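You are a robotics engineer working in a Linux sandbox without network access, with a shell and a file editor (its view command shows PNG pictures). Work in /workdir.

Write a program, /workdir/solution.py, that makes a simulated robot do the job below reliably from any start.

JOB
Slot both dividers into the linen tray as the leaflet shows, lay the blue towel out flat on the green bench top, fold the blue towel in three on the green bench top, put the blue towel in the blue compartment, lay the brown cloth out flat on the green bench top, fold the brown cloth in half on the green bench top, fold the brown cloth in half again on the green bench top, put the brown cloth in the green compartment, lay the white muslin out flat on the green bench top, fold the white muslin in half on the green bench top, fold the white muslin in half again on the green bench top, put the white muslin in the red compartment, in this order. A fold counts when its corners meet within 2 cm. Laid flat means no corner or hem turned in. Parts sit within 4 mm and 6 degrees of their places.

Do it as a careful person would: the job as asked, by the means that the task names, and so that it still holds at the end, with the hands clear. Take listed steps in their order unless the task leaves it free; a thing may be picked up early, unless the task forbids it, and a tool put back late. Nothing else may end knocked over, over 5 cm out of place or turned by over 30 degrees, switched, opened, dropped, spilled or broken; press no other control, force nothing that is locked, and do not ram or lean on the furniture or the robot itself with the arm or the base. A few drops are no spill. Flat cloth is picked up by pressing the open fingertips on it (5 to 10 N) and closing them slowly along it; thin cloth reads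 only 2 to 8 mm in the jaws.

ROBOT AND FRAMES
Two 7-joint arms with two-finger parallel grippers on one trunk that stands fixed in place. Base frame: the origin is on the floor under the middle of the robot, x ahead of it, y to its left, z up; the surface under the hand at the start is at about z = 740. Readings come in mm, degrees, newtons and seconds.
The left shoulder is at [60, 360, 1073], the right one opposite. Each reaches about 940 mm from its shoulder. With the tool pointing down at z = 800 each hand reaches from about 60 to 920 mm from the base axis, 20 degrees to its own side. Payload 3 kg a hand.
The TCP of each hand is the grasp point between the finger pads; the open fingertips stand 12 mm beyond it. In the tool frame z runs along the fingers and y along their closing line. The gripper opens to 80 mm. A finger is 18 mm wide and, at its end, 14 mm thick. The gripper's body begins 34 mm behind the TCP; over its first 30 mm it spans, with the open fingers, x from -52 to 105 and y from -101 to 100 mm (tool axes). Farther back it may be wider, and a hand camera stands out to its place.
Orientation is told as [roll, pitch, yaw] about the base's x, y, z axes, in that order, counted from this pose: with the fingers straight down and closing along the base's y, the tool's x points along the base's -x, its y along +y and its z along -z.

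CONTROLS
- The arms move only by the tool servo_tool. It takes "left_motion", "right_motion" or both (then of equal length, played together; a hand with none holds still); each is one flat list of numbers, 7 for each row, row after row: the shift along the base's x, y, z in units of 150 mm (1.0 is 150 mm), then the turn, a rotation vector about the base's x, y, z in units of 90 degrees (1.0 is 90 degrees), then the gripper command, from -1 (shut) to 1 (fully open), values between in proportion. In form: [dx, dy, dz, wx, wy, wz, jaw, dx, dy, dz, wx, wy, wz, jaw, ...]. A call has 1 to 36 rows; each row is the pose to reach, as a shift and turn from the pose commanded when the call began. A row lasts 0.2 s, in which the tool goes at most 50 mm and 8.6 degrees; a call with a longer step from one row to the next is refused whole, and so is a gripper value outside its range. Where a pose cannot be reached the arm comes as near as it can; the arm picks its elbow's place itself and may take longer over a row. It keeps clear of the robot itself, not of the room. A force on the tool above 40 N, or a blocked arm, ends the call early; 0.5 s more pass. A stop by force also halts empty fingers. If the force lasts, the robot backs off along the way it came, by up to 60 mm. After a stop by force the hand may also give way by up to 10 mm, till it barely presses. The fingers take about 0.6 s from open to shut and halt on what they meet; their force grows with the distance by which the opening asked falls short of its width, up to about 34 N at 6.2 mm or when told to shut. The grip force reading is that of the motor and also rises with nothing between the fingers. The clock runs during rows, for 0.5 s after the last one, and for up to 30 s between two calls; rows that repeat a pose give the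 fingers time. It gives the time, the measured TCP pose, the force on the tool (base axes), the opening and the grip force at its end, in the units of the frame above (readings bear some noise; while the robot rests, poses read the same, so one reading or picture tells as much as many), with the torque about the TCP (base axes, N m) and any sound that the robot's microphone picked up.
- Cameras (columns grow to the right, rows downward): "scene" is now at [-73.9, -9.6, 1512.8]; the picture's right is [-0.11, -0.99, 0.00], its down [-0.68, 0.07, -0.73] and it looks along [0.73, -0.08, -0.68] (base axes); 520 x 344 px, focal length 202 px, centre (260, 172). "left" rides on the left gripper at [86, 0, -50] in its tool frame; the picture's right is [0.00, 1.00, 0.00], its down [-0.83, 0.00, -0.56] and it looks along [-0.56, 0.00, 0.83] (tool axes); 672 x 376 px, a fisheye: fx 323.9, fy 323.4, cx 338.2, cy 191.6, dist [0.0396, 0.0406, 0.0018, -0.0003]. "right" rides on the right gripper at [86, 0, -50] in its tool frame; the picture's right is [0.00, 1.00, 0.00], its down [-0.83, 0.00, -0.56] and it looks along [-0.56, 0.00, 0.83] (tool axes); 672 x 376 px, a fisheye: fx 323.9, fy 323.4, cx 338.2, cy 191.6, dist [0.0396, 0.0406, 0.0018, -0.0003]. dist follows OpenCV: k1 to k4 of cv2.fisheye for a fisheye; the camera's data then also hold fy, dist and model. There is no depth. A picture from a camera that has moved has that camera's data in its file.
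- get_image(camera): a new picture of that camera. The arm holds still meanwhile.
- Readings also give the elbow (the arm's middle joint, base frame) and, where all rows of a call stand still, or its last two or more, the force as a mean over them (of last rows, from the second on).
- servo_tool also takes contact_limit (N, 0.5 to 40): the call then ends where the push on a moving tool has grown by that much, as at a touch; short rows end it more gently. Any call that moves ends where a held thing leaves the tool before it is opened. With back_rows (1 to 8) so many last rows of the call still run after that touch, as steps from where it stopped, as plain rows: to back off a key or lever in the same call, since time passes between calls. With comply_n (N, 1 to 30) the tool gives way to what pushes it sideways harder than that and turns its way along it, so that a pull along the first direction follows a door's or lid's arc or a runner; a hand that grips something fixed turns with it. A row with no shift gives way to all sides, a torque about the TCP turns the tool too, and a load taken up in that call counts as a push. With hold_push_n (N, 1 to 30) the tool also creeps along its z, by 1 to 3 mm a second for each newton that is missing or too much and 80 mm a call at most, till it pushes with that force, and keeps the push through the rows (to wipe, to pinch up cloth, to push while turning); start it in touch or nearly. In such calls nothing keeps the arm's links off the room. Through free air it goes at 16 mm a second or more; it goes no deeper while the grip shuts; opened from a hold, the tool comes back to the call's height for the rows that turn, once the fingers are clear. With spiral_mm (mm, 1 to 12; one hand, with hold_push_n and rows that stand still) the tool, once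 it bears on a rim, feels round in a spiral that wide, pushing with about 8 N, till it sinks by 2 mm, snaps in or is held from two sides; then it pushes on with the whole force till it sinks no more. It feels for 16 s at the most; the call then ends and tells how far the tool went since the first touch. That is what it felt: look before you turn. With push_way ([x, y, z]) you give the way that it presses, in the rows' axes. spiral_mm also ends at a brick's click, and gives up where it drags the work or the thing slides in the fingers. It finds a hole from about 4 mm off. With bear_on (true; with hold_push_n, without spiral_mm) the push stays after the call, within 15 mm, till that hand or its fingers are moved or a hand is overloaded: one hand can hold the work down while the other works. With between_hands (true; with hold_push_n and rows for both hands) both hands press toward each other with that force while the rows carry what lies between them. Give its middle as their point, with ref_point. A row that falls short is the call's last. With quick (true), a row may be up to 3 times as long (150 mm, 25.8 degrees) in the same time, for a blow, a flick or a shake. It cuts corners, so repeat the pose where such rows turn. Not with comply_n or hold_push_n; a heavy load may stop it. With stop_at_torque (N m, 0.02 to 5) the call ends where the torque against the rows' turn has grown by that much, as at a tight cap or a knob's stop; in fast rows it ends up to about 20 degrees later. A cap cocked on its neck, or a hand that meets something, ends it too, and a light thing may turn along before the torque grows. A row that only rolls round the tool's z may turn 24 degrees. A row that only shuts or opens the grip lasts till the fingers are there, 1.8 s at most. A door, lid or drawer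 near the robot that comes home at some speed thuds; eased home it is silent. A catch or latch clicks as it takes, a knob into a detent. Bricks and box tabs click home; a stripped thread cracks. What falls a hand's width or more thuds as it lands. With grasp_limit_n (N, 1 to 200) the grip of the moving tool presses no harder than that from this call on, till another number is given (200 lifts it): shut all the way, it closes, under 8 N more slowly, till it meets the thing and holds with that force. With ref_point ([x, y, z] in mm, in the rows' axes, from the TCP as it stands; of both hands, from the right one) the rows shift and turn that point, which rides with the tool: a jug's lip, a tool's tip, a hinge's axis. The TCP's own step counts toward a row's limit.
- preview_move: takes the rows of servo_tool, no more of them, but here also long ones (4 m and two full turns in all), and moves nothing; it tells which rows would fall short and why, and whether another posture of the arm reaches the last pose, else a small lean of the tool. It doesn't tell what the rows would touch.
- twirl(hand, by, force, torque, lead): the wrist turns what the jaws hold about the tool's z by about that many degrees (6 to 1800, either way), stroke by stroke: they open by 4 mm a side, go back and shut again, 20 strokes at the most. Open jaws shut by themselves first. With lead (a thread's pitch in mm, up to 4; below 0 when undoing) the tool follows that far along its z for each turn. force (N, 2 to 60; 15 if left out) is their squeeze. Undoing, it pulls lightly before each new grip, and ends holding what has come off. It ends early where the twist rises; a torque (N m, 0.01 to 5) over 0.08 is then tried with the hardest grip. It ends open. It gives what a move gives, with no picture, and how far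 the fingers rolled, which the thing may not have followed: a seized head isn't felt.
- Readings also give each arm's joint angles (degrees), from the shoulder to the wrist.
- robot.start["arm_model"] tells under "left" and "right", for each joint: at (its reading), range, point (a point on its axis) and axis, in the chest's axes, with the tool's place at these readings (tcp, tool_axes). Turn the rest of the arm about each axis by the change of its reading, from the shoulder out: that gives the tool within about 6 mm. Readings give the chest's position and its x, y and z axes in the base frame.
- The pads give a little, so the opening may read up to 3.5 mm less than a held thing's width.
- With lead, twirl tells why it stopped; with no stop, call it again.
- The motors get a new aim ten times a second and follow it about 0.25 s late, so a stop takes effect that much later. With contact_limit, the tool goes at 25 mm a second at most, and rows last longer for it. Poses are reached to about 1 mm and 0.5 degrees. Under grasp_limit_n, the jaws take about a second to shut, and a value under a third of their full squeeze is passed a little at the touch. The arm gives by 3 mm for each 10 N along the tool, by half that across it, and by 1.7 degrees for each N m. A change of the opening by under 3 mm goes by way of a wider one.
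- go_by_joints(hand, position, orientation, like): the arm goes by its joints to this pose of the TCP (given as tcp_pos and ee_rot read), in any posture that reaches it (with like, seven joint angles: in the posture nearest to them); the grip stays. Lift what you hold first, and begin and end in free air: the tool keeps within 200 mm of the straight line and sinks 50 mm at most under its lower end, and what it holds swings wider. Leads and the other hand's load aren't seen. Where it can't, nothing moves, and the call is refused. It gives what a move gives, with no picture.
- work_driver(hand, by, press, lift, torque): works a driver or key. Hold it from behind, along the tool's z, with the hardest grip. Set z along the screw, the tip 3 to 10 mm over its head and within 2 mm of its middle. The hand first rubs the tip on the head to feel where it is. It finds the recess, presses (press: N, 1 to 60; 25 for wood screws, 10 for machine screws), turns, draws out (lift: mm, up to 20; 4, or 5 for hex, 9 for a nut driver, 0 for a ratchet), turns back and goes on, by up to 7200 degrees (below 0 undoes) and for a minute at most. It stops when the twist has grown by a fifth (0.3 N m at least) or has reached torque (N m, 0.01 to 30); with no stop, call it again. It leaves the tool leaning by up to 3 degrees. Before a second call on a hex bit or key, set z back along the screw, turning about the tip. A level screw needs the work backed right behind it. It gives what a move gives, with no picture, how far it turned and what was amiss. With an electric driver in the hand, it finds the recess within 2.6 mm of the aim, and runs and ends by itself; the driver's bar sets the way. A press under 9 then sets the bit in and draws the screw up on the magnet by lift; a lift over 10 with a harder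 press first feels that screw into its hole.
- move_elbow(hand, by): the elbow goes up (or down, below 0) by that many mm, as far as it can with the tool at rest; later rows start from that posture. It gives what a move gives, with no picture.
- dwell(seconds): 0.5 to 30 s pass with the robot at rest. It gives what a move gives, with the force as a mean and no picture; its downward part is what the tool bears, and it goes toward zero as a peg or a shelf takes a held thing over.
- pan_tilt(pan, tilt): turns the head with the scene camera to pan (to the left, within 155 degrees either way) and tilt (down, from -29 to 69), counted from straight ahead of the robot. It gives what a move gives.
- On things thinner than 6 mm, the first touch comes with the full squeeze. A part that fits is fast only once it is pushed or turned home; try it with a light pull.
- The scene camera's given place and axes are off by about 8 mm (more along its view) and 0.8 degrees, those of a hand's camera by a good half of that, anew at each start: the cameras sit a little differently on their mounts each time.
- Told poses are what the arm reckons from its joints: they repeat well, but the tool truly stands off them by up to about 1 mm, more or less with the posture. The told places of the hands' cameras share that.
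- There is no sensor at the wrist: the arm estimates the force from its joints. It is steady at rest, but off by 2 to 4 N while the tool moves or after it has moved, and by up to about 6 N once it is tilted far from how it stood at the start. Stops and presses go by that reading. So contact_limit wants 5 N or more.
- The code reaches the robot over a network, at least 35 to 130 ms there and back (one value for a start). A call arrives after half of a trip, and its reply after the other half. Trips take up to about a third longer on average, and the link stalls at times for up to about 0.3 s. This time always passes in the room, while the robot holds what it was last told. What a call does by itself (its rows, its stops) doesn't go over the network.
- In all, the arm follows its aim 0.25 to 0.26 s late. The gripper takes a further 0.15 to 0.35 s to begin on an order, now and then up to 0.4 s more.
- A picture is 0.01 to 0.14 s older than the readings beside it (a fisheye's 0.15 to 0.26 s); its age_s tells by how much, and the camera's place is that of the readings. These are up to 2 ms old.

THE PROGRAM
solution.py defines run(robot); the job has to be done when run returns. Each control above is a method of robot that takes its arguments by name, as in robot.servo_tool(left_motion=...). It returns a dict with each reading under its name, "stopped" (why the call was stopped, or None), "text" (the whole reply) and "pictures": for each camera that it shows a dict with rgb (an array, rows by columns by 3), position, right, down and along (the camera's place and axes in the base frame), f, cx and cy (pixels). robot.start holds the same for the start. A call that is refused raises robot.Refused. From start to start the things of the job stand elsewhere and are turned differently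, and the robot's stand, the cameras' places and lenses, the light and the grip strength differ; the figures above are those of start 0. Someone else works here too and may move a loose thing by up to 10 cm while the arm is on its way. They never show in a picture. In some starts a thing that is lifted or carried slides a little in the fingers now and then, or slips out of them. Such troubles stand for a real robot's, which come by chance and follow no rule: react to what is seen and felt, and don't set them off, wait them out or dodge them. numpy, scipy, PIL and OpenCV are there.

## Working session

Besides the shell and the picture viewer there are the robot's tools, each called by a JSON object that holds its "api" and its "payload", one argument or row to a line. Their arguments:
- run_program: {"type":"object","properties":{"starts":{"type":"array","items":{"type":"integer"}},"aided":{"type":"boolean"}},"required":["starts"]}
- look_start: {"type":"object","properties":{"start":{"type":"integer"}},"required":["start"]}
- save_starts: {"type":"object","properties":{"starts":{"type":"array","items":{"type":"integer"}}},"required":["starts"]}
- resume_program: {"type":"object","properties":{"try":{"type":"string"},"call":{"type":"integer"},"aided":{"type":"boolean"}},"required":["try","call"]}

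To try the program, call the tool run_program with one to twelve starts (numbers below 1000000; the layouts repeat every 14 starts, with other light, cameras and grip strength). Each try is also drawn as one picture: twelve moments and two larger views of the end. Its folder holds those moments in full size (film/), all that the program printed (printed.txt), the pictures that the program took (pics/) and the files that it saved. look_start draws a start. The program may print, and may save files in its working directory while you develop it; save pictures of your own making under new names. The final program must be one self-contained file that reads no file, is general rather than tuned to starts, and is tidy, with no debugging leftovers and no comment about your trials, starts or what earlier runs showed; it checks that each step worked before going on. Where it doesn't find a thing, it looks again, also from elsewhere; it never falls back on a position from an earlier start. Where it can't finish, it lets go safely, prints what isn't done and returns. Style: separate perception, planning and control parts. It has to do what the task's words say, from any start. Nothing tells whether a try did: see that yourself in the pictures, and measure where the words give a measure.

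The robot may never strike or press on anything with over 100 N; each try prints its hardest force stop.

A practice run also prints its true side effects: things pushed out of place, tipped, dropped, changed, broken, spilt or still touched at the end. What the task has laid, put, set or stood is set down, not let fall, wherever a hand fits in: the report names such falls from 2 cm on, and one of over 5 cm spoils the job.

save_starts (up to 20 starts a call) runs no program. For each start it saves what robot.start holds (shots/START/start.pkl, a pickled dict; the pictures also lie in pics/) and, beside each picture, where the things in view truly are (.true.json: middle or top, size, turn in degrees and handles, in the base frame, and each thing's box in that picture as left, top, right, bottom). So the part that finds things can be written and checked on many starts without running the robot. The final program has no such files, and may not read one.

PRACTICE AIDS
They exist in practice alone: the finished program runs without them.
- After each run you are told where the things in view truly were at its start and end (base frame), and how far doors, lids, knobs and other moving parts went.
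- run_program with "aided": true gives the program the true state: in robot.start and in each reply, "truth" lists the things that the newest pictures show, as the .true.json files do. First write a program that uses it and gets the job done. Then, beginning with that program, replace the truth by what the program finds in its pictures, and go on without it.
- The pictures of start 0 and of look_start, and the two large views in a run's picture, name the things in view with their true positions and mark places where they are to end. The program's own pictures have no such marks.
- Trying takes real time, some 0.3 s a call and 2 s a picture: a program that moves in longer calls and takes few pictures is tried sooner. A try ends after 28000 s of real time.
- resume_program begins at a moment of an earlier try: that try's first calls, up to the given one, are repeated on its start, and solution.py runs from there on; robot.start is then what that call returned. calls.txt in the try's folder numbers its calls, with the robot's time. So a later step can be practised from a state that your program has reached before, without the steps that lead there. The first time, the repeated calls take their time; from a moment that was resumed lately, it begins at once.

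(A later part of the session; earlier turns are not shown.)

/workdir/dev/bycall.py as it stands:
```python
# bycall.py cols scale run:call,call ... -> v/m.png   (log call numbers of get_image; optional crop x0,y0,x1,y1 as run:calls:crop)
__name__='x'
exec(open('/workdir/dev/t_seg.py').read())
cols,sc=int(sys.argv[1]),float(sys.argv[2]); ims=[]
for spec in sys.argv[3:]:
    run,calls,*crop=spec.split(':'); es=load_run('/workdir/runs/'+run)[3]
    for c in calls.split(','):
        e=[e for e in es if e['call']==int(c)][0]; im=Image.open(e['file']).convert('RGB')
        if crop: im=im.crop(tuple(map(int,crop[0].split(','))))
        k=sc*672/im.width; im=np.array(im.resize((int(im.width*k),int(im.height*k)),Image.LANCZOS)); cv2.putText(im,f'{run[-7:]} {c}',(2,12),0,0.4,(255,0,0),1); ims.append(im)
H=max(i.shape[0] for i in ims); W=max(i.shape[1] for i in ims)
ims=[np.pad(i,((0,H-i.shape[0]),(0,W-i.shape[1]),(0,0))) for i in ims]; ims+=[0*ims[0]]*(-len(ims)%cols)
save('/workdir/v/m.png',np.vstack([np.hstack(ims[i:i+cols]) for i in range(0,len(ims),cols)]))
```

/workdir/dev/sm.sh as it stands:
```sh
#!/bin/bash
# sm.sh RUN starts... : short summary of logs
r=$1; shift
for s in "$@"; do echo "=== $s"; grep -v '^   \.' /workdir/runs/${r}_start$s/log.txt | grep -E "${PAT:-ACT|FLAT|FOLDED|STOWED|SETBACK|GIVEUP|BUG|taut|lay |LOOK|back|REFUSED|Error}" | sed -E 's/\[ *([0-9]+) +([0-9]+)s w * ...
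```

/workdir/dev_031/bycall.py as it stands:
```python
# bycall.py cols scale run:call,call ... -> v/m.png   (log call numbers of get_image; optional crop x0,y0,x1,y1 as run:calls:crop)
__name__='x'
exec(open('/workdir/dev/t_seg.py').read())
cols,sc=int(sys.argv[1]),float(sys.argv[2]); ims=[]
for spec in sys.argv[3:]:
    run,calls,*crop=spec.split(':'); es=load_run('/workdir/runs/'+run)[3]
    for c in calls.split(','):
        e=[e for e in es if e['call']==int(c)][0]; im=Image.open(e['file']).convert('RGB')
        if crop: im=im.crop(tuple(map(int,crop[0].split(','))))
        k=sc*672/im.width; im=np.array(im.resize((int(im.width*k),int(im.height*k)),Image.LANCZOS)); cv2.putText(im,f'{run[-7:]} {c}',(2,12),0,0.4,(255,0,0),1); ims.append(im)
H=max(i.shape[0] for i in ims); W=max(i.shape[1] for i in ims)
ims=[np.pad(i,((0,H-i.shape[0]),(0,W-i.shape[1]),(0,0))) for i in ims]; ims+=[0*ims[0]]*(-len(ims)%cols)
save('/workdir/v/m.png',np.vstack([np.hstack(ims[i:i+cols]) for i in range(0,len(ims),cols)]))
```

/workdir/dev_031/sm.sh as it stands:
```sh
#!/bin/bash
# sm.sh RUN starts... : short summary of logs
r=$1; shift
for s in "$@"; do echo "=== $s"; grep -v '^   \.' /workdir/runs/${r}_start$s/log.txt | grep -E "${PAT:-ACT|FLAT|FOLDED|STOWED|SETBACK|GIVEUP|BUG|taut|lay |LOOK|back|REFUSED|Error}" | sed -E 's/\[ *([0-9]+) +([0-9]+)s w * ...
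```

```bash
cd /workdir
for s in 3 4; do echo == $s; cut -c1-230 runs/031_start$s/log.txt | sed -n '14,200p' | head -90; done
```

```text
== 3
[ 24    25s w   58] tray Frame(origin=array([ 757.6, -573.3]), yaw=np.float64(0.001742217941899165)) {'centre': [756.0, -575.0, 760.0], 'yaw': -90.0, 'tilt': 0}
   .  25   27.2 5 {'quick': True} l[ 568.6  540.  1128.3][ 0. 16. -0.] F[-2. -0. -2.] w80.0 g0 r[ 769.6 -281.1  895. ][-0. 29. 90.] F[ 0. -2. -1.] w80.0 g0 
[ 26    27s w   62] fine Frame(origin=array([ 763.3, -333.3]), yaw=np.float64(2.8385891260121943)) {'centre': [763.0, -334.0, 761.0], 'yaw': -87.0, 'tilt': 0}
   .  27   30.4 10 {'quick': True} l[ 569.4  540.1 1128.5][ 0. 16. -0.] F[-1.  0.  1.] w80.0 g0 r[ 735.9 -334.8  823.1][   0.   -0. -177.] F[ 0. -2. -2.] w42.1 g0 
   .  28   33.2 4 {'contact_limit': 15} r[ 735.2 -334.8  772.7][   0.   -0. -177.] F[-1. -1.  0.] w42.1 g0 
   .  29   34.4 1  r[ 735.2 -334.9  772.6][   0.   -0. -177.] F[-1. -1.  0.] w9.8 g33 
   .  30   37.5 9  r[ 727.3 -572.2  836. ][ -0.  -3. 180.] F[ 0. -1. -3.] w9.8 g34 
   .  31   45.9 35 {'contact_limit': 14} r[ 732.  -574.6  798.2][  -0.   -0. -180.] F[-1. -0. -2.] w9.8 g33 
[ 31    46s w   91] entered [-0.6 -1.3  0.2]
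   .  32   47.8 3 {'contact_limit': 8} r[ 732.7 -574.3  778.7][  0.   0. 180.] F[-1. -1. -1.] w9.8 g33 STOP stopped in row 3 (right hand): the force on the tool changed by as much as was asked; the commanded pose now l
[ 32    48s w   94] sunk [ 3.1 -1.  -0.3]
   .  33   48.9 1  r[ 732.8 -573.6  778.6][   0.    0. -180.] F[-1. -1. -1.] w35.9 g0 
   .  34   49.9 2  r[ 732.  -573.5  837.6][   0.    0. -180.] F[-2. -1. -0.] w35.9 g0 
   .  35   52.9 12 {'quick': True} l[ 569.1  540.1 1128.9][ 0. 16. -0.] F[-1.  1. -0.] w80.0 g0 r[ 706.4 -480.4  988. ][ 2.  2. 15.] F[-1. -1. -1.] w80.0 g0 
   .  36   54.5 5 {'quick': True} l[ 569.   540.2 1128.9][ 0. 16. -0.] F[-2.  1. -0.] w80.0 g0 r[ 699.2 -454.2 1014.1][  0.   4. -30.] F[ 0. -2.  1.] w80.0 g0 
[ 37    54s w  103] tray Frame(origin=array([ 761.2, -573. ]), yaw=np.float64(0.19062689886473416)) {'centre': [760.0, -574.0, 760.0], 'yaw': -90.0, 'tilt': 0}
[ 37    54s w  103] SEATED {'centre': [760.0, -574.0, 767.0], 'yaw': -90.0, 'tilt': 0}
   .  38   57.4 11 {'quick': True} l[ 569.   540.1 1128.9][ 0. 16. -0.] F[-2.  2.  1.] w80.0 g0 r[ 801.2 -311.1 1030.5][-16.  15. 133.] F[-1. -2. -1.] w80.0 g0 
   .  39   59.0 5 {'quick': True} l[ 568.9  540.3 1128.9][ 0. 16. -0.] F[-1.  2.  1.] w80.0 g0 r[ 829.  -273.1 1034.2][ -0.  29. 180.] F[-3. -2. -0.] w80.0 g0 
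[ 40    59s w  109] rough Frame(origin=array([ 891.2, -213.6]), yaw=np.float64(-64.0))
   .  41   61.6 6 {'quick': True} l[ 568.9  540.5 1128.8][ 0. 16. -0.] F[-2.  1. -1.] w80.0 g0 r[ 709.8 -481.5  894.9][  0.  29. 180.] F[-2. -0. -1.] w80.0 g0 
[ 42    62s w  113] tray Frame(origin=array([ 761. , -572.9]), yaw=np.float64(0.15014796666806715)) {'centre': [760.0, -574.0, 760.0], 'yaw': -90.0, 'tilt': 0}
   .  43   63.6 6 {'quick': True} l[ 569.2  540.  1128.7][ 0. 16. -0.] F[-2.  2. -1.] w80.0 g0 r[ 840.6 -213.1  894.7][ -0.  29. 180.] F[-2. -1. -1.] w80.0 g0 
[ 44    64s w  117] fine Frame(origin=array([ 891.3, -214.3]), yaw=np.float64(-63.406104551913295)) {'centre': [890.0, -216.0, 761.0], 'yaw': 27.0, 'tilt': 0}
   .  45   66.5 8 {'quick': True} l[ 569.2  540.1 1128.9][ 0. 16. -0.] F[-1. -0.  0.] w80.0 g0 r[ 861.2 -179.5  821.5][-12.   0. 117.] F[-1.  0. -1.] w42.1 g0 
   .  46   69.3 4 {'contact_limit': 15} r[ 871.2 -174.   772.7][-12.   0. 117.] F[-1. -1.  1.] w42.1 g0 
   .  47   71.0 1  r[ 871.2 -173.9  772.8][-12.   0. 117.] F[-1. -1.  0.] w9.4 g33 
   .  48   73.7 10  r[ 760.2 -432.9  839.7][-0. -3. 90.] F[ 0. -1. -1.] w0.0 g26 
   .  49   74.5 35 {'contact_limit': 14} r[ 760.4 -433.3  839.7][-0. -3. 90.] F[ 0. -0. -0.] w0.0 g26 STOP stopped in row 1 (right hand): the held thing left the tool; the commanded pose is now the measured one
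[ 49    74s w  129] entered [-0.2  6.1 38.7]
   .  50   77.4 6 {'contact_limit': 8} r[ 760.5 -437.3  795.3][-0. -1. 90.] F[-3. -1. -0.] w0.0 g26 STOP stopped in row 5 (right hand): the force on the tool changed by as much as was asked; the commanded pose now l
[ 50    77s w  133] sunk [-0.1 -0.9 16.3]
   .  51   81.2 16  r[ 762.8 -333.5  801.2][0. 0. 3.] F[ 0. -1.  0.] w0.0 g26 
   .  52   83.1 3 {'contact_limit': 18} r[ 763.5 -333.3  766.7][0. 0. 3.] F[-1. -1.  0.] w0.0 g25 
[ 52    83s w  139] SETBACK the short divider did not find its slots
   .  53   84.6 2  l[ 569.3  540.1 1131.3][ 0. 16. -0.] F[-1.  2. -1.] w80.0 g0 r[ 763.9 -333.2  769.6][0. 0. 3.] F[-0. -1. -0.] w40.2 g0 
   .  54   86.0 3  r[ 763.5 -333.3  890.2][0. 0. 3.] F[ 0. -2.  0.] w40.2 g0 
   .  55   87.5 5 {'quick': True} l[ 569.5  540.  1131.6][ 0. 16. -0.] F[-1.  1.  1.] w80.0 g0 r[ 702.3 -454.2 1014.2][  0.   4. -30.] F[-1. -1.  0.] w80.0 g0 
[ 56    88s w  145] tray Frame(origin=array([ 761.2, -573.8]), yaw=np.float64(0.038953910614447)) {'centre': [760.0, -574.0, 760.0], 'yaw': -90.0, 'tilt': 0}
   .  57   90.5 11 {'quick': True} l[ 569.   539.9 1132. ][ 0. 16. -0.] F[-2.  1.  1.] w80.0 g0 r[ 802.3 -312.1 1030. ][-16.  15. 133.] F[-2. -0. -2.] w80.0 g0 
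   .  58   92.1 5 {'quick': True} l[ 569.5  540.  1131.7][ 0. 16. -0.] F[-1.  2. -0.] w80.0 g0 r[ 830.1 -274.1 1034.4][ -0.  29. 180.] F[-2. -0. -1.] w80.0 g0 
[ 59    92s w  151] rough Frame(origin=array([1026.5, -759. ]), yaw=np.float64(0.0))
   .  60   94.5 6 {'quick': True} l[ 569.8  540.  1131.8][ 0. 16. -0.] F[-0.  0. -1.] w80.0 g0 r[ 710.  -482.3  895. ][  -0.   29. -180.] F[-2.  0.  1.] w80.0 g0 
[ 61    94s w  155] tray Frame(origin=array([ 760.8, -573.8]), yaw=np.float64(0.2455311918328393)) {'centre': [760.0, -574.0, 760.0], 'yaw': -90.0, 'tilt': 0}
   .  62   96.7 6 {'quick': True} l[ 570.   540.1 1131.6][ 0. 16. -0.] F[-0.  2.  0.] w80.0 g0 r[ 865.8 -711.   929.2][   0.   29. -180.] F[-2. -1.  0.] w80.0 g0 
[ 63    97s w  159] fine None {'centre': [762.0, -464.0, 770.0], 'yaw': -88.0, 'tilt': 91}
[ 63    97s w  159] SETBACK the short divider is no longer where it was
   .  64   98.3 2  l[ 570.   540.3 1134.4][ 0. 16. -0.] F[-1.  1. -1.] w80.0 g0 r[ 865.9 -711.   932.1][   0.   29. -180.] F[-2. -1. -0.] w80.0 g0 
   .  65  101.0 11 {'quick': True} l[ 570.2  540.1 1134.4][ 0. 16. -0.] F[-0.  2. -1.] w80.0 g0 r[ 736.5 -509.7  996.2][ 0. -4. 15.] F[ 0. -1. -2.] w80.0 g0 
   .  66  102.6 5 {'quick': True} l[ 569.5  540.4 1134.3][ 0. 16. -0.] F[-2.  2. -1.] w80.0 g0 r[ 701.6 -455.4 1014.6][  0.   4. -29.] F[ 1. -2.  0.] w80.0 g0 
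[ 67   103s w  166] tray Frame(origin=array([ 761.4, -573.3]), yaw=np.float64(0.13440232309115774)) {'centre': [760.0, -574.0, 760.0], 'yaw': -90.0, 'tilt': 0}
   .  68  105.5 11 {'quick': True} l[ 569.2  540.3 1134.6][ 0. 16. -0.] F[-2.  0. -0.] w80.0 g0 r[ 802.4 -311.8 1030.6][-16.  15. 133.] F[-2.  0. -1.] w80.0 g0 
   .  69  107.1 5 {'quick': True} l[ 569.6  540.5 1134.2][ 0. 16. -0.] F[-3. -0. -0.] w80.0 g0 r[ 830.1 -272.6 1034. ][  0.  29. 180.] F[-2. -0. -0.] w80.0 g0 
[ 70   107s w  172] rough Frame(origin=array([1022., -759.]), yaw=np.float64(2.0))
   .  71  109.6 6 {'quick': True} l[ 570.4  540.4 1133.9][ 0. 16. -0.] F[-1.  0. -1.] w80.0 g0 r[ 710.  -483.1  894.5][   0.   29. -180.] F[-2. -1.  0.] w80.0 g0 
[ 72   110s w  176] tray Frame(origin=array([ 761.9, -572.9]), yaw=np.float64(0.14984798630435184)) {'centre': [760.0, -574.0, 760.0], 'yaw': -90.0, 'tilt': 0}
   .  73  111.8 6 {'quick': True} l[ 569.9  540.9 1134.1][ 0. 16. -0.] F[-2.  1. -0.] w80.0 g0 r[ 865.6 -712.   894.5][ -0.  29. 180.] F[-2. -0. -0.] w80.0 g0 
[ 74   112s w  180] fine None {'centre': [762.0, -464.0, 770.0], 'yaw': -88.0, 'tilt': 91}
[ 74   112s w  180] SETBACK the short divider is no longer where it was
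   .  75  113.5 2  l[ 569.9  541.  1137.5][ 0. 16. -0.] F[-2.  1. -0.] w80.0 g0 r[ 865.6 -712.2  898.4][ -0.  29. 180.] F[-1.  0. -1.] w80.0 g0 
   .  76  116.4 11 {'quick': True} l[ 569.7  540.9 1137.4][ 0. 16. -0.] F[-1. -1. -1.] w80.0 g0 r[ 738.  -509.4  989.2][ 0. -4. 15.] F[-1. -2. -2.] w80.0 g0 
   .  77  118.0 5 {'quick': True} l[ 569.7  540.7 1137.6][ 0. 16. -0.] F[ 1.  1. -1.] w80.0 g0 r[ 702.5 -454.6 1013.6][  0.   4. -30.] F[-1. -1. -2.] w80.0 g0 
[ 78   118s w  188] tray Frame(origin=array([ 761.2, -573.3]), yaw=np.float64(0.17505563868652735)) {'centre': [760.0, -574.0, 760.0], 'yaw': -90.0, 'tilt': 0}
   .  79  121.0 11 {'quick': True} l[ 570.   540.7 1137.3][ 0. 16. -0.] F[-1.  1. -1.] w80.0 g0 r[ 802.  -311.8 1030.8][-16.  16. 133.] F[-2. -1. -1.] w80.0 g0 
   .  80  122.6 5 {'quick': True} l[ 570.1  540.7 1137.3][ 0. 16. -0.] F[-1.  2.  0.] w80.0 g0 r[ 829.7 -272.9 1034.4][ -0.  28. 180.] F[-2. -1. -1.] w80.0 g0 
[ 81   123s w  195] rough Frame(origin=array([1026.5, -759. ]), yaw=np.float64(0.0))
   .  82  125.0 6 {'quick': True} l[ 570.   540.9 1137.7][ 0. 16. -0.] F[-2.  2. -0.] w80.0 g0 r[ 709.6 -481.   894.2][ -0.  29. 180.] F[-1. -0.  1.] w80.0 g0 
[ 83   125s w  199] tray Frame(origin=array([ 761.4, -572.9]), yaw=np.float64(0.18802482878869045)) {'centre': [760.0, -574.0, 760.0], 'yaw': -90.0, 'tilt': 0}
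   .  84  127.2 6 {'quick': True} l[ 569.9  540.7 1137.7][ 0. 16. -0.] F[-2.  2. -1.] w80.0 g0 r[ 866.  -711.5  929.9][   0.   29. -180.] F[-2. -1. -0.] w80.0 g0 
[ 85   127s w  202] fine None {'centre': [762.0, -464.0, 770.0], 'yaw': -88.0, 'tilt': 91}
[ 85   127s w  202] SETBACK the short divider is no longer where it was
   .  86  128.9 2  l[ 569.6  540.6 1140.7][ 0. 16. -0.] F[-1.  1. -1.] w80.0 g0 r[ 865.8 -711.5  932.9][   0.   29. -180.] F[-2. -0. -0.] w80.0 g0 
   .  87  131.9 11 {'quick': True} l[ 569.6  540.8 1140.5][ 0. 16. -0.] F[-1.  0. -1.] w80.0 g0 r[ 737.4 -509.1  997.3][ 1. -4. 15.] F[-0. -1. -1.] w80.0 g0 
   .  88  133.5 5 {'quick': True} l[ 569.6  540.4 1140.6][ 0. 16. -0.] F[-2.  2. -1.] w80.0 g0 r[ 702.5 -454.8 1013.5][  0.   4. -30.] F[-1. -0. -0.] w80.0 g0 
[ 89   134s w  211] tray Frame(origin=array([ 761.2, -573.3]), yaw=np.float64(0.14408346016157397)) {'centre': [760.0, -574.0, 760.0], 'yaw': -90.0, 'tilt': 0}
   .  90  136.4 11 {'quick': True} l[ 569.5  540.4 1140.7][ 0. 16. -0.] F[-2.  2.  0.] w80.0 g0 r[ 802.3 -312.1 1030.2][-16.  15. 133.] F[-2.  0.  0.] w80.0 g0 
   .  91  138.0 5 {'quick': True} l[ 569.6  540.4 1140.7][ 0. 16. -0.] F[-1.  2.  0.] w80.0 g0 r[ 829.7 -273.3 1034.5][ -0.  29. 180.] F[-3. -1. -1.] w80.0 g0 
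[ 92   138s w  218] rough Frame(origin=array([1026.5, -759. ]), yaw=np.float64(0.0))
   .  93  140.5 6 {'quick': True} l[ 569.6  540.5 1140.5][ 0. 16. -0.] F[-1.  0. -1.] w80.0 g0 r[ 709.  -481.4  894.6][ -0.  29. 180.] F[-2. -2. -2.] w80.0 g0 
[ 94   140s w  222] tray Frame(origin=array([ 761. , -573.6]), yaw=np.float64(0.38369906788795555)) {'centre': [760.0, -574.0, 760.0], 'yaw': -90.0, 'tilt': 0}
   .  95  142.7 6 {'quick': True} l[ 569.6  540.6 1140.5][ 0. 16. -0.] F[-1. -0.  0.] w80.0 g0 r[ 865.9 -711.2  894.2][   0.   29. -180.] F[-1. -0.  0.] w80.0 g0 
[ 96   143s w  226] fine None {'centre': [762.0, -464.0, 770.0], 'yaw': -88.0, 'tilt': 91}
[ 96   143s w  226] SETBACK the short divider is no longer where it was
   .  97  144.4 2  l[ 569.9  540.3 1143.2][ 0. 16. -0.] F[-1.  0. -1.] w80.0 g0 r[ 865.9 -711.1  897.6][   0.   29. -180.] F[-2.  0.  0.] w80.0 g0 
   .  98  147.4 11 {'quick': True} l[ 569.8  540.5 1144. ][ 0. 16. -0.] F[0. 1. 0.] w80.0 g0 r[ 736.8 -510.   989.2][ 1. -4. 15.] F[-1. -1. -0.] w80.0 g0 
   .  99  148.9 5 {'quick': True} l[ 570.1  540.3 1143. ][ 0. 16. -0.] F[-1.  2. -0.] w80.0 g0 r[ 701.4 -455.4 1013.8][ -0.   4. -29.] F[-1. -0. -1.] w80.0 g0 
[100   149s w  234] tray Frame(origin=array([ 761.3, -573.2]), yaw=np.float64(0.15447923449440087)) {'centre': [760.0, -574.0, 760.0], 'yaw': -90.0, 'tilt': 0}
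   . 101  151.9 11 {'quick': True} l[ 569.9  540.1 1143.1][ 0. 16. -0.] F[-0.  1.  1.] w80.0 g0 r[ 802.6 -311.7 1031. ][-16.  15. 134.] F[-2. -2. -2.] w80.0 g0 
   . 102  153.5 5 {'quick': True} l[ 570.1  540.6 1142.9][ 0. 16. -0.] F[-1.  1. -0.] w80.0 g0 r[ 829.2 -272.4 1034.1][ -0.  29. 180.] F[-2. -0. -0.] w80.0 g0 
[103   154s w  241] rough Frame(origin=array([1026.5, -759. ]), yaw=np.float64(0.0))
== 4
[ 24    24s w   50] tray Frame(origin=array([ 756.7, -575.1]), yaw=np.float64(0.06409861359639235)) {'centre': [756.0, -575.0, 760.0], 'yaw': -90.0, 'tilt': 0}
   .  25   25.8 5 {'quick': True} l[ 568.8  540.8 1128.3][-0. 16.  0.] F[-0.  1. -0.] w79.9 g0 r[ 783.  -295.   894.2][-0. 29. 90.] F[-4.  0. -2.] w79.9 g0 
[ 26    26s w   54] fine Frame(origin=array([ 780.4, -345.8]), yaw=np.float64(-5.764062860842233)) {'centre': [781.0, -344.0, 761.0], 'yaw': -96.0, 'tilt': 0}
   .  27   28.9 9 {'quick': True} l[ 568.8  540.7 1128.2][-0. 16.  0.] F[-0.  3. -0.] w79.9 g0 r[ 752.4 -343.8  822.9][  0.  -0. 174.] F[-1.  1. -1.] w42.1 g0 
   .  28   31.6 4 {'contact_limit': 15} r[ 752.8 -342.5  772.9][  0.  -0. 174.] F[-0.  1. -1.] w42.1 g0 
   .  29   33.5 1  r[ 752.9 -342.5  773. ][  0.   0. 174.] F[-1.  2. -0.] w9.7 g43 
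   .  30   36.6 9  r[ 726.4 -574.6  836. ][  0.  -3. 180.] F[-1.  0. -1.] w9.7 g43 
   .  31   44.1 35 {'contact_limit': 14} r[ 730.6 -574.8  798.6][   0.   -0. -180.] F[-2.  2. -0.] w9.7 g43 
[ 31    44s w   75] entered [-1.1  0.3  0.6]
   .  32   45.9 3 {'contact_limit': 8} r[ 732.  -574.7  779. ][   0.    0. -180.] F[-2.  0. -1.] w9.7 g43 STOP stopped in row 3 (right hand): the force on the tool changed by as much as was asked; the commanded pose now l
[ 32    46s w   78] sunk [3.3 0.4 0. ]
   .  33   47.8 1  r[ 731.8 -576.   779.2][   0.    0. -180.] F[-2.  1. -0.] w35.6 g0 
   .  34   48.7 2  r[ 731.7 -575.5  839.3][   0.    0. -180.] F[-0.  1.  0.] w35.6 g0 
   .  35   51.7 12 {'quick': True} l[ 568.9  540.6 1128.1][-0. 16.  0.] F[-0.  2. -1.] w79.9 g0 r[ 705.  -482.5  987.3][ 2.  2. 15.] F[-2. -1. -2.] w79.9 g0 
   .  36   53.2 5 {'quick': True} l[ 568.8  540.6 1128.1][-0. 16.  0.] F[-0.  0. -1.] w79.9 g0 r[ 698.1 -455.9 1014.3][ -0.   4. -30.] F[-0. -1. -2.] w79.9 g0 
[ 37    53s w   87] tray Frame(origin=array([ 759.4, -574.8]), yaw=np.float64(0.15615237994900283)) {'centre': [760.0, -575.0, 760.0], 'yaw': -90.0, 'tilt': 0}
[ 37    53s w   87] SEATED {'centre': [761.0, -574.0, 767.0], 'yaw': -90.0, 'tilt': 0}
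   .  38   56.1 11 {'quick': True} l[ 568.7  540.5 1128.2][-0. 16.  0.] F[-0.  1. -0.] w79.9 g0 r[ 799.7 -313.8 1030.1][-16.  15. 133.] F[-2.  1.  0.] w79.9 g0 
   .  39   57.6 5 {'quick': True} l[ 569.   540.4 1128. ][-0. 16.  0.] F[ 1.  2. -1.] w79.9 g0 r[ 827.8 -274.2 1034.5][ -0.  29. 179.] F[-3.  1. -1.] w79.9 g0 
[ 40    58s w   93] rough Frame(origin=array([ 911., -165.]), yaw=np.float64(-70.0))
   .  41   60.1 6 {'quick': True} l[ 569.1  540.3 1128.2][-0. 16.  0.] F[-0.  0. -0.] w79.9 g0 r[ 707.5 -483.4  894.1][  -0.   29. -180.] F[-1. -0.  0.] w79.9 g0 
[ 42    60s w   96] tray Frame(origin=array([ 759.7, -575.1]), yaw=np.float64(0.1433518176906113)) {'centre': [760.0, -575.0, 760.0], 'yaw': -90.0, 'tilt': 0}
   .  43   61.9 6 {'quick': True} l[ 568.8  540.2 1128.3][-0. 16.  0.] F[ 1.  2. -1.] w79.9 g0 r[ 860.3 -164.9  894.3][   0.   29. -180.] F[-3. -1.  0.] w79.9 g0 
[ 44    62s w  100] fine Frame(origin=array([ 908.7, -158.7]), yaw=np.float64(-73.94967446617932)) {'centre': [909.0, -158.0, 761.0], 'yaw': 16.0, 'tilt': 0}
   .  45   64.7 8 {'quick': True} l[ 568.7  540.4 1128.2][-0. 16.  0.] F[-1.  2. -1.] w79.9 g0 r[ 884.6 -166.   816.7][-30.   0. 106.] F[-3. -0. -2.] w42.1 g0 
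   .  46   67.4 4 {'contact_limit': 15} r[ 909.1 -158.4  773.4][-30.   0. 106.] F[-4. -0. -2.] w42.1 g0 
   .  47   68.6 1  r[ 909.2 -158.8  774.3][-30.   0. 106.] F[-3.  0.  0.] w9.4 g43 
   .  48   71.5 11  r[ 758.7 -480.5  837.9][-0. -3. 90.] F[-2.  1. -1.] w9.4 g42 
   .  49   78.8 34 {'contact_limit': 14} r[ 759.8 -486.5  801. ][ 0.  0. 90.] F[-3.  1. -1.] w9.4 g43 
[ 49    79s w  123] entered [0.3 0.1 0. ]
   .  50   80.5 3 {'contact_limit': 8} r[ 759.7 -486.6  783.5][ 0.  0. 90.] F[ 0. -0.  1.] w9.4 g43 STOP stopped in row 3 (right hand): the force on the tool changed by as much as was asked; the commanded pose now l
[ 50    80s w  126] sunk [ 0.2 -3.   4.5]
   .  51   84.0 15  r[ 780.8 -345.8  800.9][ -0.   0. 174.] F[-2.  1. -1.] w9.4 g43 
   .  52   85.9 3 {'contact_limit': 18} r[ 781.7 -345.4  777.3][  0.   0. 174.] F[-3. -2. 15.] w9.4 g43 
[ 52    86s w  136] SETBACK the short divider did not find its slots
   .  53   87.4 2  l[ 569.   540.5 1131.6][-0. 16.  0.] F[0. 1. 0.] w79.9 g0 r[ 780.2 -345.5  770.1][  0.  -0. 174.] F[-1.  1. -2.] w40.3 g0 
   .  54   88.5 3  r[ 779.8 -346.1  889.6][  0.  -0. 174.] F[-1.  1. -2.] w40.3 g0 
   .  55   91.3 11 {'quick': True} l[ 569.2  540.1 1131.5][-0. 16.  0.] F[-1.  0. -0.] w79.9 g0 r[ 718.1 -432.1  986.9][ 2.  2. 14.] F[-2.  2.  0.] w79.9 g0 
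   .  56   92.8 5 {'quick': True} l[ 569.2  540.1 1131.6][-0. 16.  0.] F[-0.  1. -1.] w79.9 g0 r[ 700.2 -456.6 1015. ][  0.   4. -30.] F[-1. -0. -1.] w79.9 g0 
[ 57    93s w  145] tray Frame(origin=array([ 758.9, -577.1]), yaw=np.float64(0.18165682023517532)) {'centre': [760.0, -577.0, 760.0], 'yaw': -90.0, 'tilt': 0}
   .  58   95.8 11 {'quick': True} l[ 569.1  540.4 1131.5][-0. 16.  0.] F[-0.  1. -2.] w79.9 g0 r[ 800.5 -314.3 1030.3][-17.  15. 133.] F[-1. -0. -1.] w79.9 g0 
   .  59   97.4 5 {'quick': True} l[ 569.1  540.  1131.5][-0. 16.  0.] F[-0.  2. -1.] w79.9 g0 r[ 826.3 -277.4 1034.5][ -0.  29. 180.] F[-2.  2. -2.] w79.9 g0 
[ 60    97s w  150] rough Frame(origin=array([ 777.5, -347.2]), yaw=np.float64(-6.0))
   .  61   99.8 6 {'quick': True} l[ 569.3  540.  1131.4][-0. 16.  0.] F[-1.  2. -1.] w79.9 g0 r[ 708.4 -485.9  894.8][ -0.  29. 180.] F[ 0.  1. -1.] w79.9 g0 
[ 62   100s w  153] tray Frame(origin=array([ 760. , -577.5]), yaw=np.float64(0.1587474071651268)) {'centre': [760.0, -577.0, 760.0], 'yaw': -90.0, 'tilt': 0}
   .  63  101.2 4 {'quick': True} l[ 569.5  539.6 1131.2][-0. 16.  0.] F[ 0.  1. -2.] w79.9 g0 r[ 726.4 -346.6  929.5][ -0.  29. 180.] F[-2.  0. -1.] w79.9 g0 
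[ 64   101s w  157] fine Frame(origin=array([ 781.4, -344.6]), yaw=np.float64(-5.446213831337843)) {'centre': [782.0, -345.0, 761.0], 'yaw': 85.0, 'tilt': 0}
   .  65  103.5 5 {'quick': True} l[ 569.2  539.7 1131.3][-0. 16.  0.] F[-0.  2.  0.] w79.9 g0 r[ 781.1 -345.3  823. ][  0.   0. 175.] F[-1.  0. -0.] w42.1 g0 
   .  66  106.2 4 {'contact_limit': 15} r[ 781.5 -344.4  773. ][ -0.   0. 174.] F[-2.  1. -0.] w42.1 g0 
   .  67  107.4 1  r[ 781.4 -344.3  772.9][ -0.   0. 174.] F[-2.  2. -0.] w9.4 g43 
   .  68  110.2 14  r[ 765.7 -443.   838.2][ -1.  -2. 114.] F[-2.  0. -0.] w0.0 g30 STOP stopped in row 12 (right hand): the held thing left the tool; the commanded pose is now the measured one
[ 68   110s w  167] SETBACK stopped in row 12 (right hand): the held thing left the tool; the commanded pose is now the measured one
   .  69  111.6 2  l[ 569.4  539.5 1134.3][-0. 16.  0.] F[-1.  2. -1.] w79.9 g0 r[ 765.7 -442.9  841.4][ -1.  -2. 115.] F[-2.  0. -2.] w40.0 g0 
   .  70  112.6 2  r[ 765.6 -442.6  889.5][ -1.  -2. 115.] F[-2.  1. -2.] w40.0 g0 
   .  71  115.5 12 {'quick': True} l[ 569.1  539.7 1134.4][-0. 16.  0.] F[-0.  2. -0.] w79.9 g0 r[ 701.3 -459.2 1014.6][  0.   4. -30.] F[-2. -1. -1.] w79.9 g0 
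[ 72   116s w  174] tray Frame(origin=array([ 758.7, -577. ]), yaw=np.float64(0.20687805718482244)) {'centre': [760.0, -577.0, 760.0], 'yaw': -90.0, 'tilt': 0}
   .  73  118.4 11 {'quick': True} l[ 568.9  539.7 1134.5][-0. 16.  0.] F[-1.  0. -1.] w79.9 g0 r[ 799.6 -316.  1030.1][-16.  15. 133.] F[ 0.  1. -1.] w79.9 g0 
   .  74  119.9 5 {'quick': True} l[ 569.1  539.7 1134.4][-0. 16.  0.] F[-0.  1. -1.] w79.9 g0 r[ 826.7 -275.6 1034.3][ -0.  29. 180.] F[-2. -0. -2.] w79.9 g0 
[ 75   120s w  181] rough Frame(origin=array([ 795.5, -336. ]), yaw=np.float64(-6.0))
   .  76  122.3 6 {'quick': True} l[ 569.1  539.5 1134.2][-0. 16.  0.] F[-0.  2. -1.] w79.9 g0 r[ 707.3 -486.2  894.7][ -0.  29. 180.] F[-1.  1. -1.] w79.9 g0 
[ 77   122s w  185] tray Frame(origin=array([ 759., -577.]), yaw=np.float64(0.1792639197682117)) {'centre': [760.0, -577.0, 760.0], 'yaw': -90.0, 'tilt': 0}
   .  78  123.8 4 {'quick': True} l[ 569.1  540.3 1133.8][-0. 16.  0.] F[-0.  2. -0.] w79.9 g0 r[ 744.3 -335.1  895.2][   0.   29. -180.] F[-2.  1. -1.] w79.9 g0 
[ 79   124s w  188] fine None {'centre': [794.0, -338.0, 745.0], 'yaw': -54.0, 'tilt': 90}
[ 79   124s w  188] SETBACK the short divider is no longer where it was
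   .  80  125.4 2  l[ 569.5  539.8 1136.7][-0. 16.  0.] F[-0.  1. -1.] w79.9 g0 r[ 744.9 -335.7  898.2][   0.   29. -180.] F[-1.  0. -0.] w79.9 g0 
   .  81  128.1 11 {'quick': True} l[ 569.6  539.9 1136.6][-0. 16.  0.] F[ 0.  2. -2.] w79.9 g0 r[ 709.2 -431.7  989.5][ 1. -4. 15.] F[-1.  0. -1.] w79.9 g0 
   .  82  129.7 5 {'quick': True} l[ 569.1  539.9 1136.9][-0. 16.  0.] F[-0.  2. -1.] w79.9 g0 r[ 699.5 -458.5 1013.9][ -0.   4. -29.] F[-1.  0. -1.] w79.9 g0 
[ 83   130s w  195] tray Frame(origin=array([ 758.8, -576.6]), yaw=np.float64(0.15726622655552686)) {'centre': [760.0, -577.0, 760.0], 'yaw': -90.0, 'tilt': 0}
   .  84  132.5 11 {'quick': True} l[ 569.   539.6 1137.1][-0. 16.  0.] F[-0.  1. -1.] w79.9 g0 r[ 800.1 -315.4 1030.3][-16.  15. 133.] F[-2. -1.  1.] w79.9 g0 
   .  85  134.1 5 {'quick': True} l[ 569.1  539.7 1137. ][-0. 16.  0.] F[ 0.  2. -2.] w79.9 g0 r[ 827.  -276.3 1034. ][  0.  29. 180.] F[-1.  0.  0.] w79.9 g0 
[ 86   134s w  201] rough Frame(origin=array([ 794., -336.]), yaw=np.float64(-6.0))
   .  87  136.5 6 {'quick': True} l[ 569.   540.3 1137.7][-0. 16.  0.] F[ 0.  2. -0.] w79.9 g0 r[ 707.3 -485.4  895. ][  0.  29. 180.] F[-1.  2. -2.] w79.9 g0 
[ 88   136s w  204] tray Frame(origin=array([ 759.1, -577.6]), yaw=np.float64(0.18045928798139235)) {'centre': [760.0, -577.0, 760.0], 'yaw': -90.0, 'tilt': 0}
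   .  89  138.0 4 {'quick': True} l[ 569.1  539.5 1137.6][-0. 16.  0.] F[-0.  2. -2.] w79.9 g0 r[ 742.9 -335.7  930.1][   0.   29. -180.] F[-2.  1. -2.] w79.9 g0 
[ 90   138s w  207] fine None {'centre': [794.0, -338.0, 745.0], 'yaw': -54.0, 'tilt': 90}
[ 90   138s w  207] SETBACK the short divider is no longer where it was
   .  91  139.6 2  l[ 569.   539.8 1140.3][-0. 16.  0.] F[-1.  3. -2.] w79.9 g0 r[ 743.3 -335.7  932.4][   0.   29. -180.] F[-2.  2. -1.] w79.9 g0 
   .  92  142.5 11 {'quick': True} l[ 569.   539.8 1140.2][-0. 16.  0.] F[-0.  2. -0.] w79.9 g0 r[ 709.5 -432.2  996.7][ 0. -4. 15.] F[-0.  1. -2.] w79.9 g0 
   .  93  144.1 5 {'quick': True} l[ 569.1  539.8 1140.1][-0. 16.  0.] F[ 0.  0. -2.] w79.9 g0 r[ 699.8 -458.9 1014. ][ -0.   4. -30.] F[-2.  1.  0.] w79.9 g0 
[ 94   144s w  213] tray Frame(origin=array([ 759. , -577.2]), yaw=np.float64(0.18931458861968278)) {'centre': [760.0, -577.0, 760.0], 'yaw': -90.0, 'tilt': 0}
   .  95  146.9 11 {'quick': True} l[ 569.   539.8 1140.2][-0. 16.  0.] F[ 0.  2. -0.] w79.9 g0 r[ 799.5 -315.9 1030.5][-16.  15. 133.] F[-2.  1. -2.] w79.9 g0 
   .  96  148.5 5 {'quick': True} l[ 569.4  539.8 1140.1][-0. 16.  0.] F[-0.  2. -0.] w79.9 g0 r[ 827.3 -277.  1034.5][  0.  29. 180.] F[-2.  2. -1.] w79.9 g0 
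[ 97   148s w  219] rough Frame(origin=array([ 794., -336.]), yaw=np.float64(-8.0))
   .  98  150.8 6 {'quick': True} l[ 569.5  540.  1140. ][-0. 16.  0.] F[ 1.  1. -1.] w79.9 g0 r[ 707.3 -485.4  894.1][ -0.  29. 180.] F[-1.  1. -2.] w79.9 g0 
[ 99   151s w  222] tray Frame(origin=array([ 759.1, -576.9]), yaw=np.float64(0.15137580920630042)) {'centre': [760.0, -577.0, 760.0], 'yaw': -90.0, 'tilt': 0}
   . 100  152.3 4 {'quick': True} l[ 569.5  540.  1140.1][-0. 16.  0.] F[-0.  1. -0.] w79.9 g0 r[ 743.3 -336.7  895.3][   0.   29. -180.] F[-2.  2.  1.] w79.9 g0 
[101   152s w  226] fine Frame(origin=array([ 783.1, -324.2]), yaw=np.float64(-6.793110842667202)) {'centre': [794.0, -338.0, 745.0], 'yaw': -54.0, 'tilt': 90}
   . 102  154.4 5 {'quick': True} l[ 569.5  539.6 1139.8][-0. 16.  0.] F[ 0.  2. -0.] w79.9 g0 r[ 783.3 -324.1  822.4][  0.  -0. 173.] F[-2.  1.  1.] w42.1 g0 
   . 103  157.2 4 {'contact_limit': 15} r[ 782.8 -323.9  773.2][  0.   0. 173.] F[-2.  0.  0.] w42.1 g0 
   . 104  158.8 1  r[ 782.8 -323.9  773.3][  0.   0. 173.] F[-2.  1. -0.] w0.0 g30 
```

```bash
cd /workdir; grep -l "left the tool" runs/*/log.txt | tr '\n' ' '; echo; for f in runs/0{12,15,23,30,31}_start*/log.txt; do grep -H "STOP.*left the tool" $f | sed 's/runs.//; s/.log.txt//' | cut -c1-200; done; ls runs/031_start3 runs/031_start3/pics | head -30; cat runs/031_start3/printed.txt
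```

```text
runs/012_start2/log.txt runs/012_start3/log.txt runs/015_start1/log.txt runs/031_start1/log.txt runs/031_start10/log.txt runs/031_start3/log.txt runs/031_start4/log.txt 
012_start2:   .  45   51.4 9  r[ 737.1 -503.3  838.7][   0.   -0. -180.] F[ 1. -4. -1.] w0.0 g28 STOP stopped in row 8 (right hand): the held thing left the tool; the commanded pose is now the measure
012_start3:   .  24   31.6 9  r[ 731.9 -498.9  838.9][  -0.   -0. -179.] F[-1. -2. -1.] w0.0 g25 STOP stopped in row 8 (right hand): the held thing left the tool; the commanded pose is now the measure
015_start1:   .  64  136.0 9  r[ 750.7 -392.3  836.6][  0.  -2. 178.] F[-1. -3. -0.] w0.0 g35 STOP stopped in row 8 (right hand): the held thing left the tool; the commanded pose is now the measured o
031_start1:   . 395  687.7 2  r[514.9 -21.7 756. ][-55.   0.  90.] F[ 0.  2. -0.] w1.3 g45 STOP stopped in row 2 (right hand): the held thing left the tool; the commanded pose is now the measured one
031_start10:   . 307  543.8 1  l[697.8  31.9 755.1][  1.   0. -90.] F[-2. -1.  2.] w2.0 g44 r[ 665.7 -129.9  755.3][-0. -0. 58.] F[-1.  1.  2.] w2.5 g44 STOP stopped in row 1 (right hand): the held th
031_start3:   .  49   74.5 35 {'contact_limit': 14} r[ 760.4 -433.3  839.7][-0. -3. 90.] F[ 0. -0. -0.] w0.0 g26 STOP stopped in row 1 (right hand): the held thing left the tool; the commanded pose is
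031_start4:   .  68  110.2 14  r[ 765.7 -443.   838.2][ -1.  -2. 114.] F[-2.  0. -0.] w0.0 g30 STOP stopped in row 12 (right hand): the held thing left the tool; the commanded pose is now the measured
runs/031_start3:
cal.pkl
calls.txt
film
film.png
log.txt
pics
printed.txt
solution.py
truth.txt

runs/031_start3/pics:
000_left.json
000_left.png
000_right.json
000_right.png
000_scene.json
000_scene.png
002_left.json
002_left.png
003_right.json
003_right.png
005_left.json
005_left.png
006_right.json
006_right.png
010_left.json
010_left.png
011_right.json
011_right.png
Could not slot in the short divider: the short divider is no longer where it was.
Not done: slot in the short divider; lay out, fold and put away the blue towel; lay out, fold and put away the brown cloth; lay out, fold and put away the white muslin
```

```bash
cd /workdir; python3 dev/bycall.py 2 1.0 031_start3:56,61 031_start4:75,79
```

```text
(no output)
```

View /workdir/v/m.png

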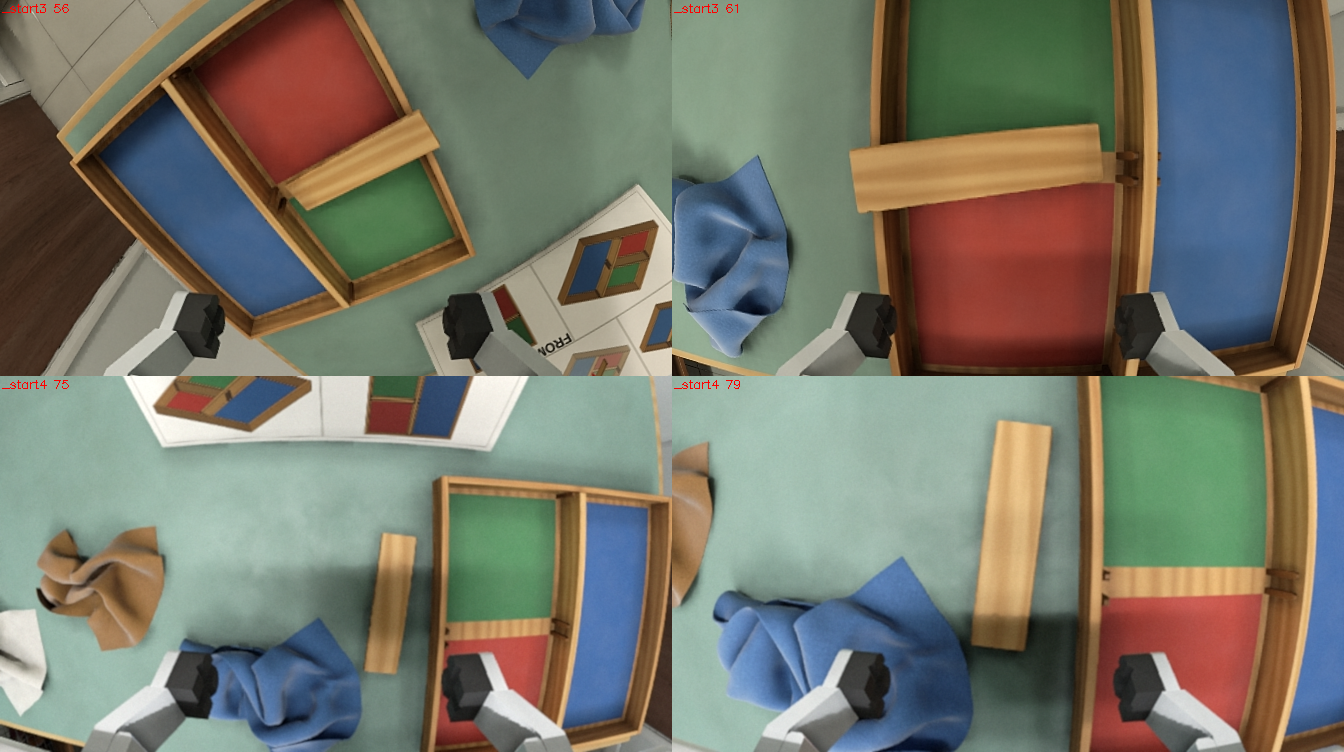

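```bash
cd /workdir; PAT="FLAT|FOLDED|clamp|hanging|laid|STOWED|SETBACK|TIMEUP" W=250 dev/sm.sh 031 0 1 2 6 10 | grep -v "^[0-9]* [0-9]*s clamp {'left" | sed 's/np.float64//g'
```

```text
=== 0
168 292s FLAT 5 T0.97
175 307s clamped T0.97
185 320s FOLDED 0.675 off [5 -3 -13 -3] [6 4 15 2] [295, 280, 135, 132, 328, 306]
201 348s clamped T0.64
211 360s FOLDED 1 off [5 -4 6. 9] [7 3 11 2] [296, 279, 122, 120, 319, 305]
235 401s clamp {'right': (3, 34, ([514, -35, 753]), ([-1, -1, 0]))}
236 401s clamped T0.33
240 412s hanging T0.06
241 418s laid {'right': (3, 33, ([612, -666, 773]), ([-0, -2, -1]))}
246 424s STOWED T0.34 [761 -666] [292, 278, 118, 118, 317, 300]
344 600s FLAT 3 T0.95
360 626s clamped T0.96
370 639s FOLDED 1 off [2 -5 -4 4] [4 4 2 7] [9, 22, 267, 268, 265, 271]
393 679s clamped T0.5
403 692s FOLDED 1 off [-0 3 0 -0] [3 5 7. 1] [4, 21, 8, 16, 11, 20]
428 734s clamp {'right': (2, 33, ([515, -37, 756]), ([-2, -0, 1]))}
429 734s clamped T0.26
432 742s hanging T0.11
433 746s laid {'right': (2, 34, ([789, -485, 774]), ([-0, -0, 0]))}
437 750s STOWED T0.23 [844 -483] [3, 70, 59, 87, 59, 90]
476 818s FLAT 1 T0.97
499 853s clamped T0.94
509 865s FOLDED 1 off [5. 3 2 -0] [5 3 5 1] [273, 275, 4, 7, 276, 272]
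524 895s clamped T0.51
531 905s TIMEUP
=== 1
109 185s FLAT 2 T0.97
125 220s clamped T0.97
135 233s FOLDED 0.675 off [3 -2 -9 -0] [6 5 2 3. ] [293, 287, 142, 140, 322, 323]
150 260s clamped T0.65
160 273s FOLDED 1 off [3 7 3 4] [3 5 5 2] [296, 294, 134, 134, 323, 325]
184 315s clamp {'right': (3, 45, ([515, 1, 753]), ([-1. , 2, -0]))}
185 315s clamped T0.35
189 327s hanging T0.07
190 332s laid {'right': (3, 44, ([610, -566, 774]), ([0, -0, 0]))}
195 340s STOWED T0.34 [758 -566] [295, 293, 125, 130, 321, 320]
312 550s FLAT 4 T0.97
327 575s clamped T0.97
337 588s FOLDED 1 off [0 -2 -4 0. ] [6 3 13 0] [267, 266, 14, 29, 273, 261]
360 628s clamped T0.52
370 644s FOLDED 1 off [3 7. 7 8] [4 3 2 9] [17, 22, 16, 27, 31, 14]
395 688s clamp {'right': (1, 44, ([514, -21, 756. ]), ([0, 1, -0]))}
396 688s clamped T0.29
399 696s hanging T0.48
400 699s laid {'right': (0, 45, ([786, -404, 773]), ([0, -1, 0]))}
404 704s STOWED T0.42 [840 -385. ] [245, 110, 105, 60, 149, 195]
523 928s TIMEUP
=== 2
147 254s FLAT 4 T0.98
163 287s clamped T0.98
173 300s FOLDED 0.675 off [10 -0 -16 -10] [2 7 3 2] [283, 291, 128, 145, 313, 322]
189 329s clamped T0.63
199 342s FOLDED 1 off [9 5 9. -4] [6 9 2 3] [287, 298, 125, 121, 310, 325]
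223 387s clamp {'right': (3, 41, ([515, -34, 754]), ([2, -1, 3]))}
224 387s clamped T0.34
228 399s hanging T0.07
229 404s laid {'right': (3, 40, ([611, -671, 774]), ([4, -0, 5]))}
234 411s STOWED T0.34 [758 -672] [282, 290, 125, 121, 306, 316]
346 612s FLAT 3 T0.96
362 638s clamped T0.94
372 651s FOLDED 1 off [7 0 -4 3] [6. 5 9 11. ] [19, 15, 269, 264, 267, 268]
396 691s clamped T0.51
406 704s FOLDED 1 off [4 -3 16 -0] [5 2 13 4] [25, 16, 9, 20, 33, 14]
430 745s clamp {'right': (1, 41, ([515, -64, 755]), ([2, 0, -1]))}
431 745s clamped T0.28
434 753s hanging T0.34
435 756s laid {'right': (1, 41, ([789, -519, 773]), ([3, -0, 0]))}
439 761s STOWED T0.33 [842 -488] [92, 111, 217, 98, 202, 110]
515 902s TIMEUP
=== 6
112 198s FLAT 2 T0.95
127 229s clamped T0.96
137 243s FOLDED 0.675 off [-0 -1 -9 -1] [8 3 3 2] [286, 288, 144, 139, 322, 318]
153 270s clamped T0.66
163 284s FOLDED 1 off [2 4 6. 4] [4 3 4 6] [296, 290, 133, 131, 322, 321]
188 326s clamp {'right': (3, 32, ([515, -34, 753]), ([4, -0, 1]))}
189 326s clamped T0.35
193 339s hanging T0.07
194 344s laid {'right': (3, 31, ([612, -717, 773]), ([1, 2, 3]))}
199 351s STOWED T0.33 [759 -717] [291, 286, 126, 114, 311, 313]
307 548s FLAT 2 T0.96
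323 576s clamped T0.97
333 589s FOLDED 1 off [-0 0 -8 -3] [6 5 6 6] [6, 16, 258, 266, 264, 260]
357 632s clamped T0.5
367 646s FOLDED 1 off [1 2 -5 3] [3 3 3 4] [4, 17, 9, 14, 6, 16]
391 688s clamp {'right': (2, 32, ([515, -35, 756]), ([4, -0, 1]))}
392 688s clamped T0.26
395 697s hanging T0.12
396 700s laid {'right': (2, 31, ([788, -535, 773]), ([-0, 1, 0]))}
400 704s STOWED T0.25 [842 -533] [5, 43, 50, 32, 55, 30]
448 791s FLAT 1 T0.96
464 818s clamped T0.98
474 831s FOLDED 1 off [0 5 0 1] [8 6 7 4] [14, 2, 269, 271, 270, 270]
498 874s clamped T0.51
508 888s FOLDED 1 off [-1 1 16 6] [5 5 8 16] [13, 2, 30, 20, 18, 31]
515 902s TIMEUP
=== 10
52 90s SETBACK the short divider did not find its slots
168 301s FLAT 2 T0.98
183 333s clamped T0.97
193 347s FOLDED 0.675 off [4 -4 -7 -0] [6 3 5 3] [292, 293, 141, 138, 325, 323]
209 375s clamped T0.65
219 388s FOLDED 1 off [3 5 6 3] [4 5 11 4] [292, 292, 130, 132, 321, 319]
243 430s clamp {'right': (3, 44, ([513, -37, 754]), ([1. , -0, 3]))}
244 430s clamped T0.35
248 442s hanging T0.07
249 448s laid {'right': (3, 44, ([610, -673, 773]), ([-0, 0. , 1. ]))}
254 455s STOWED T0.36 [758 -673. ] [290, 297, 123, 131, 319, 321]
416 743s FLAT 5 T0.95
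432 769s clamped T0.95
442 783s FOLDED 1 off [-0 -4 -11 -0] [5 4 3 4] [263, 254, 17, 11, 263, 254]
466 824s clamped T0.5
476 838s FOLDED 1 off [5 5 2 1] [4 5. 11 3] [15, 12, 5, 12, 17, 8]
500 878s clamp {'right': (1, 20, ([514, -50, 755]), ([0, 1, -0]))}
501 878s clamped T0.27
504 886s hanging T0.28
505 890s laid {'right': (1, 20, ([787, -506, 772]), ([-0, -1, 1. ]))}
509 894s STOWED T0.32 [839 -487] [84, 171, 167, 82, 243, 48]
523 918s TIMEUP
```

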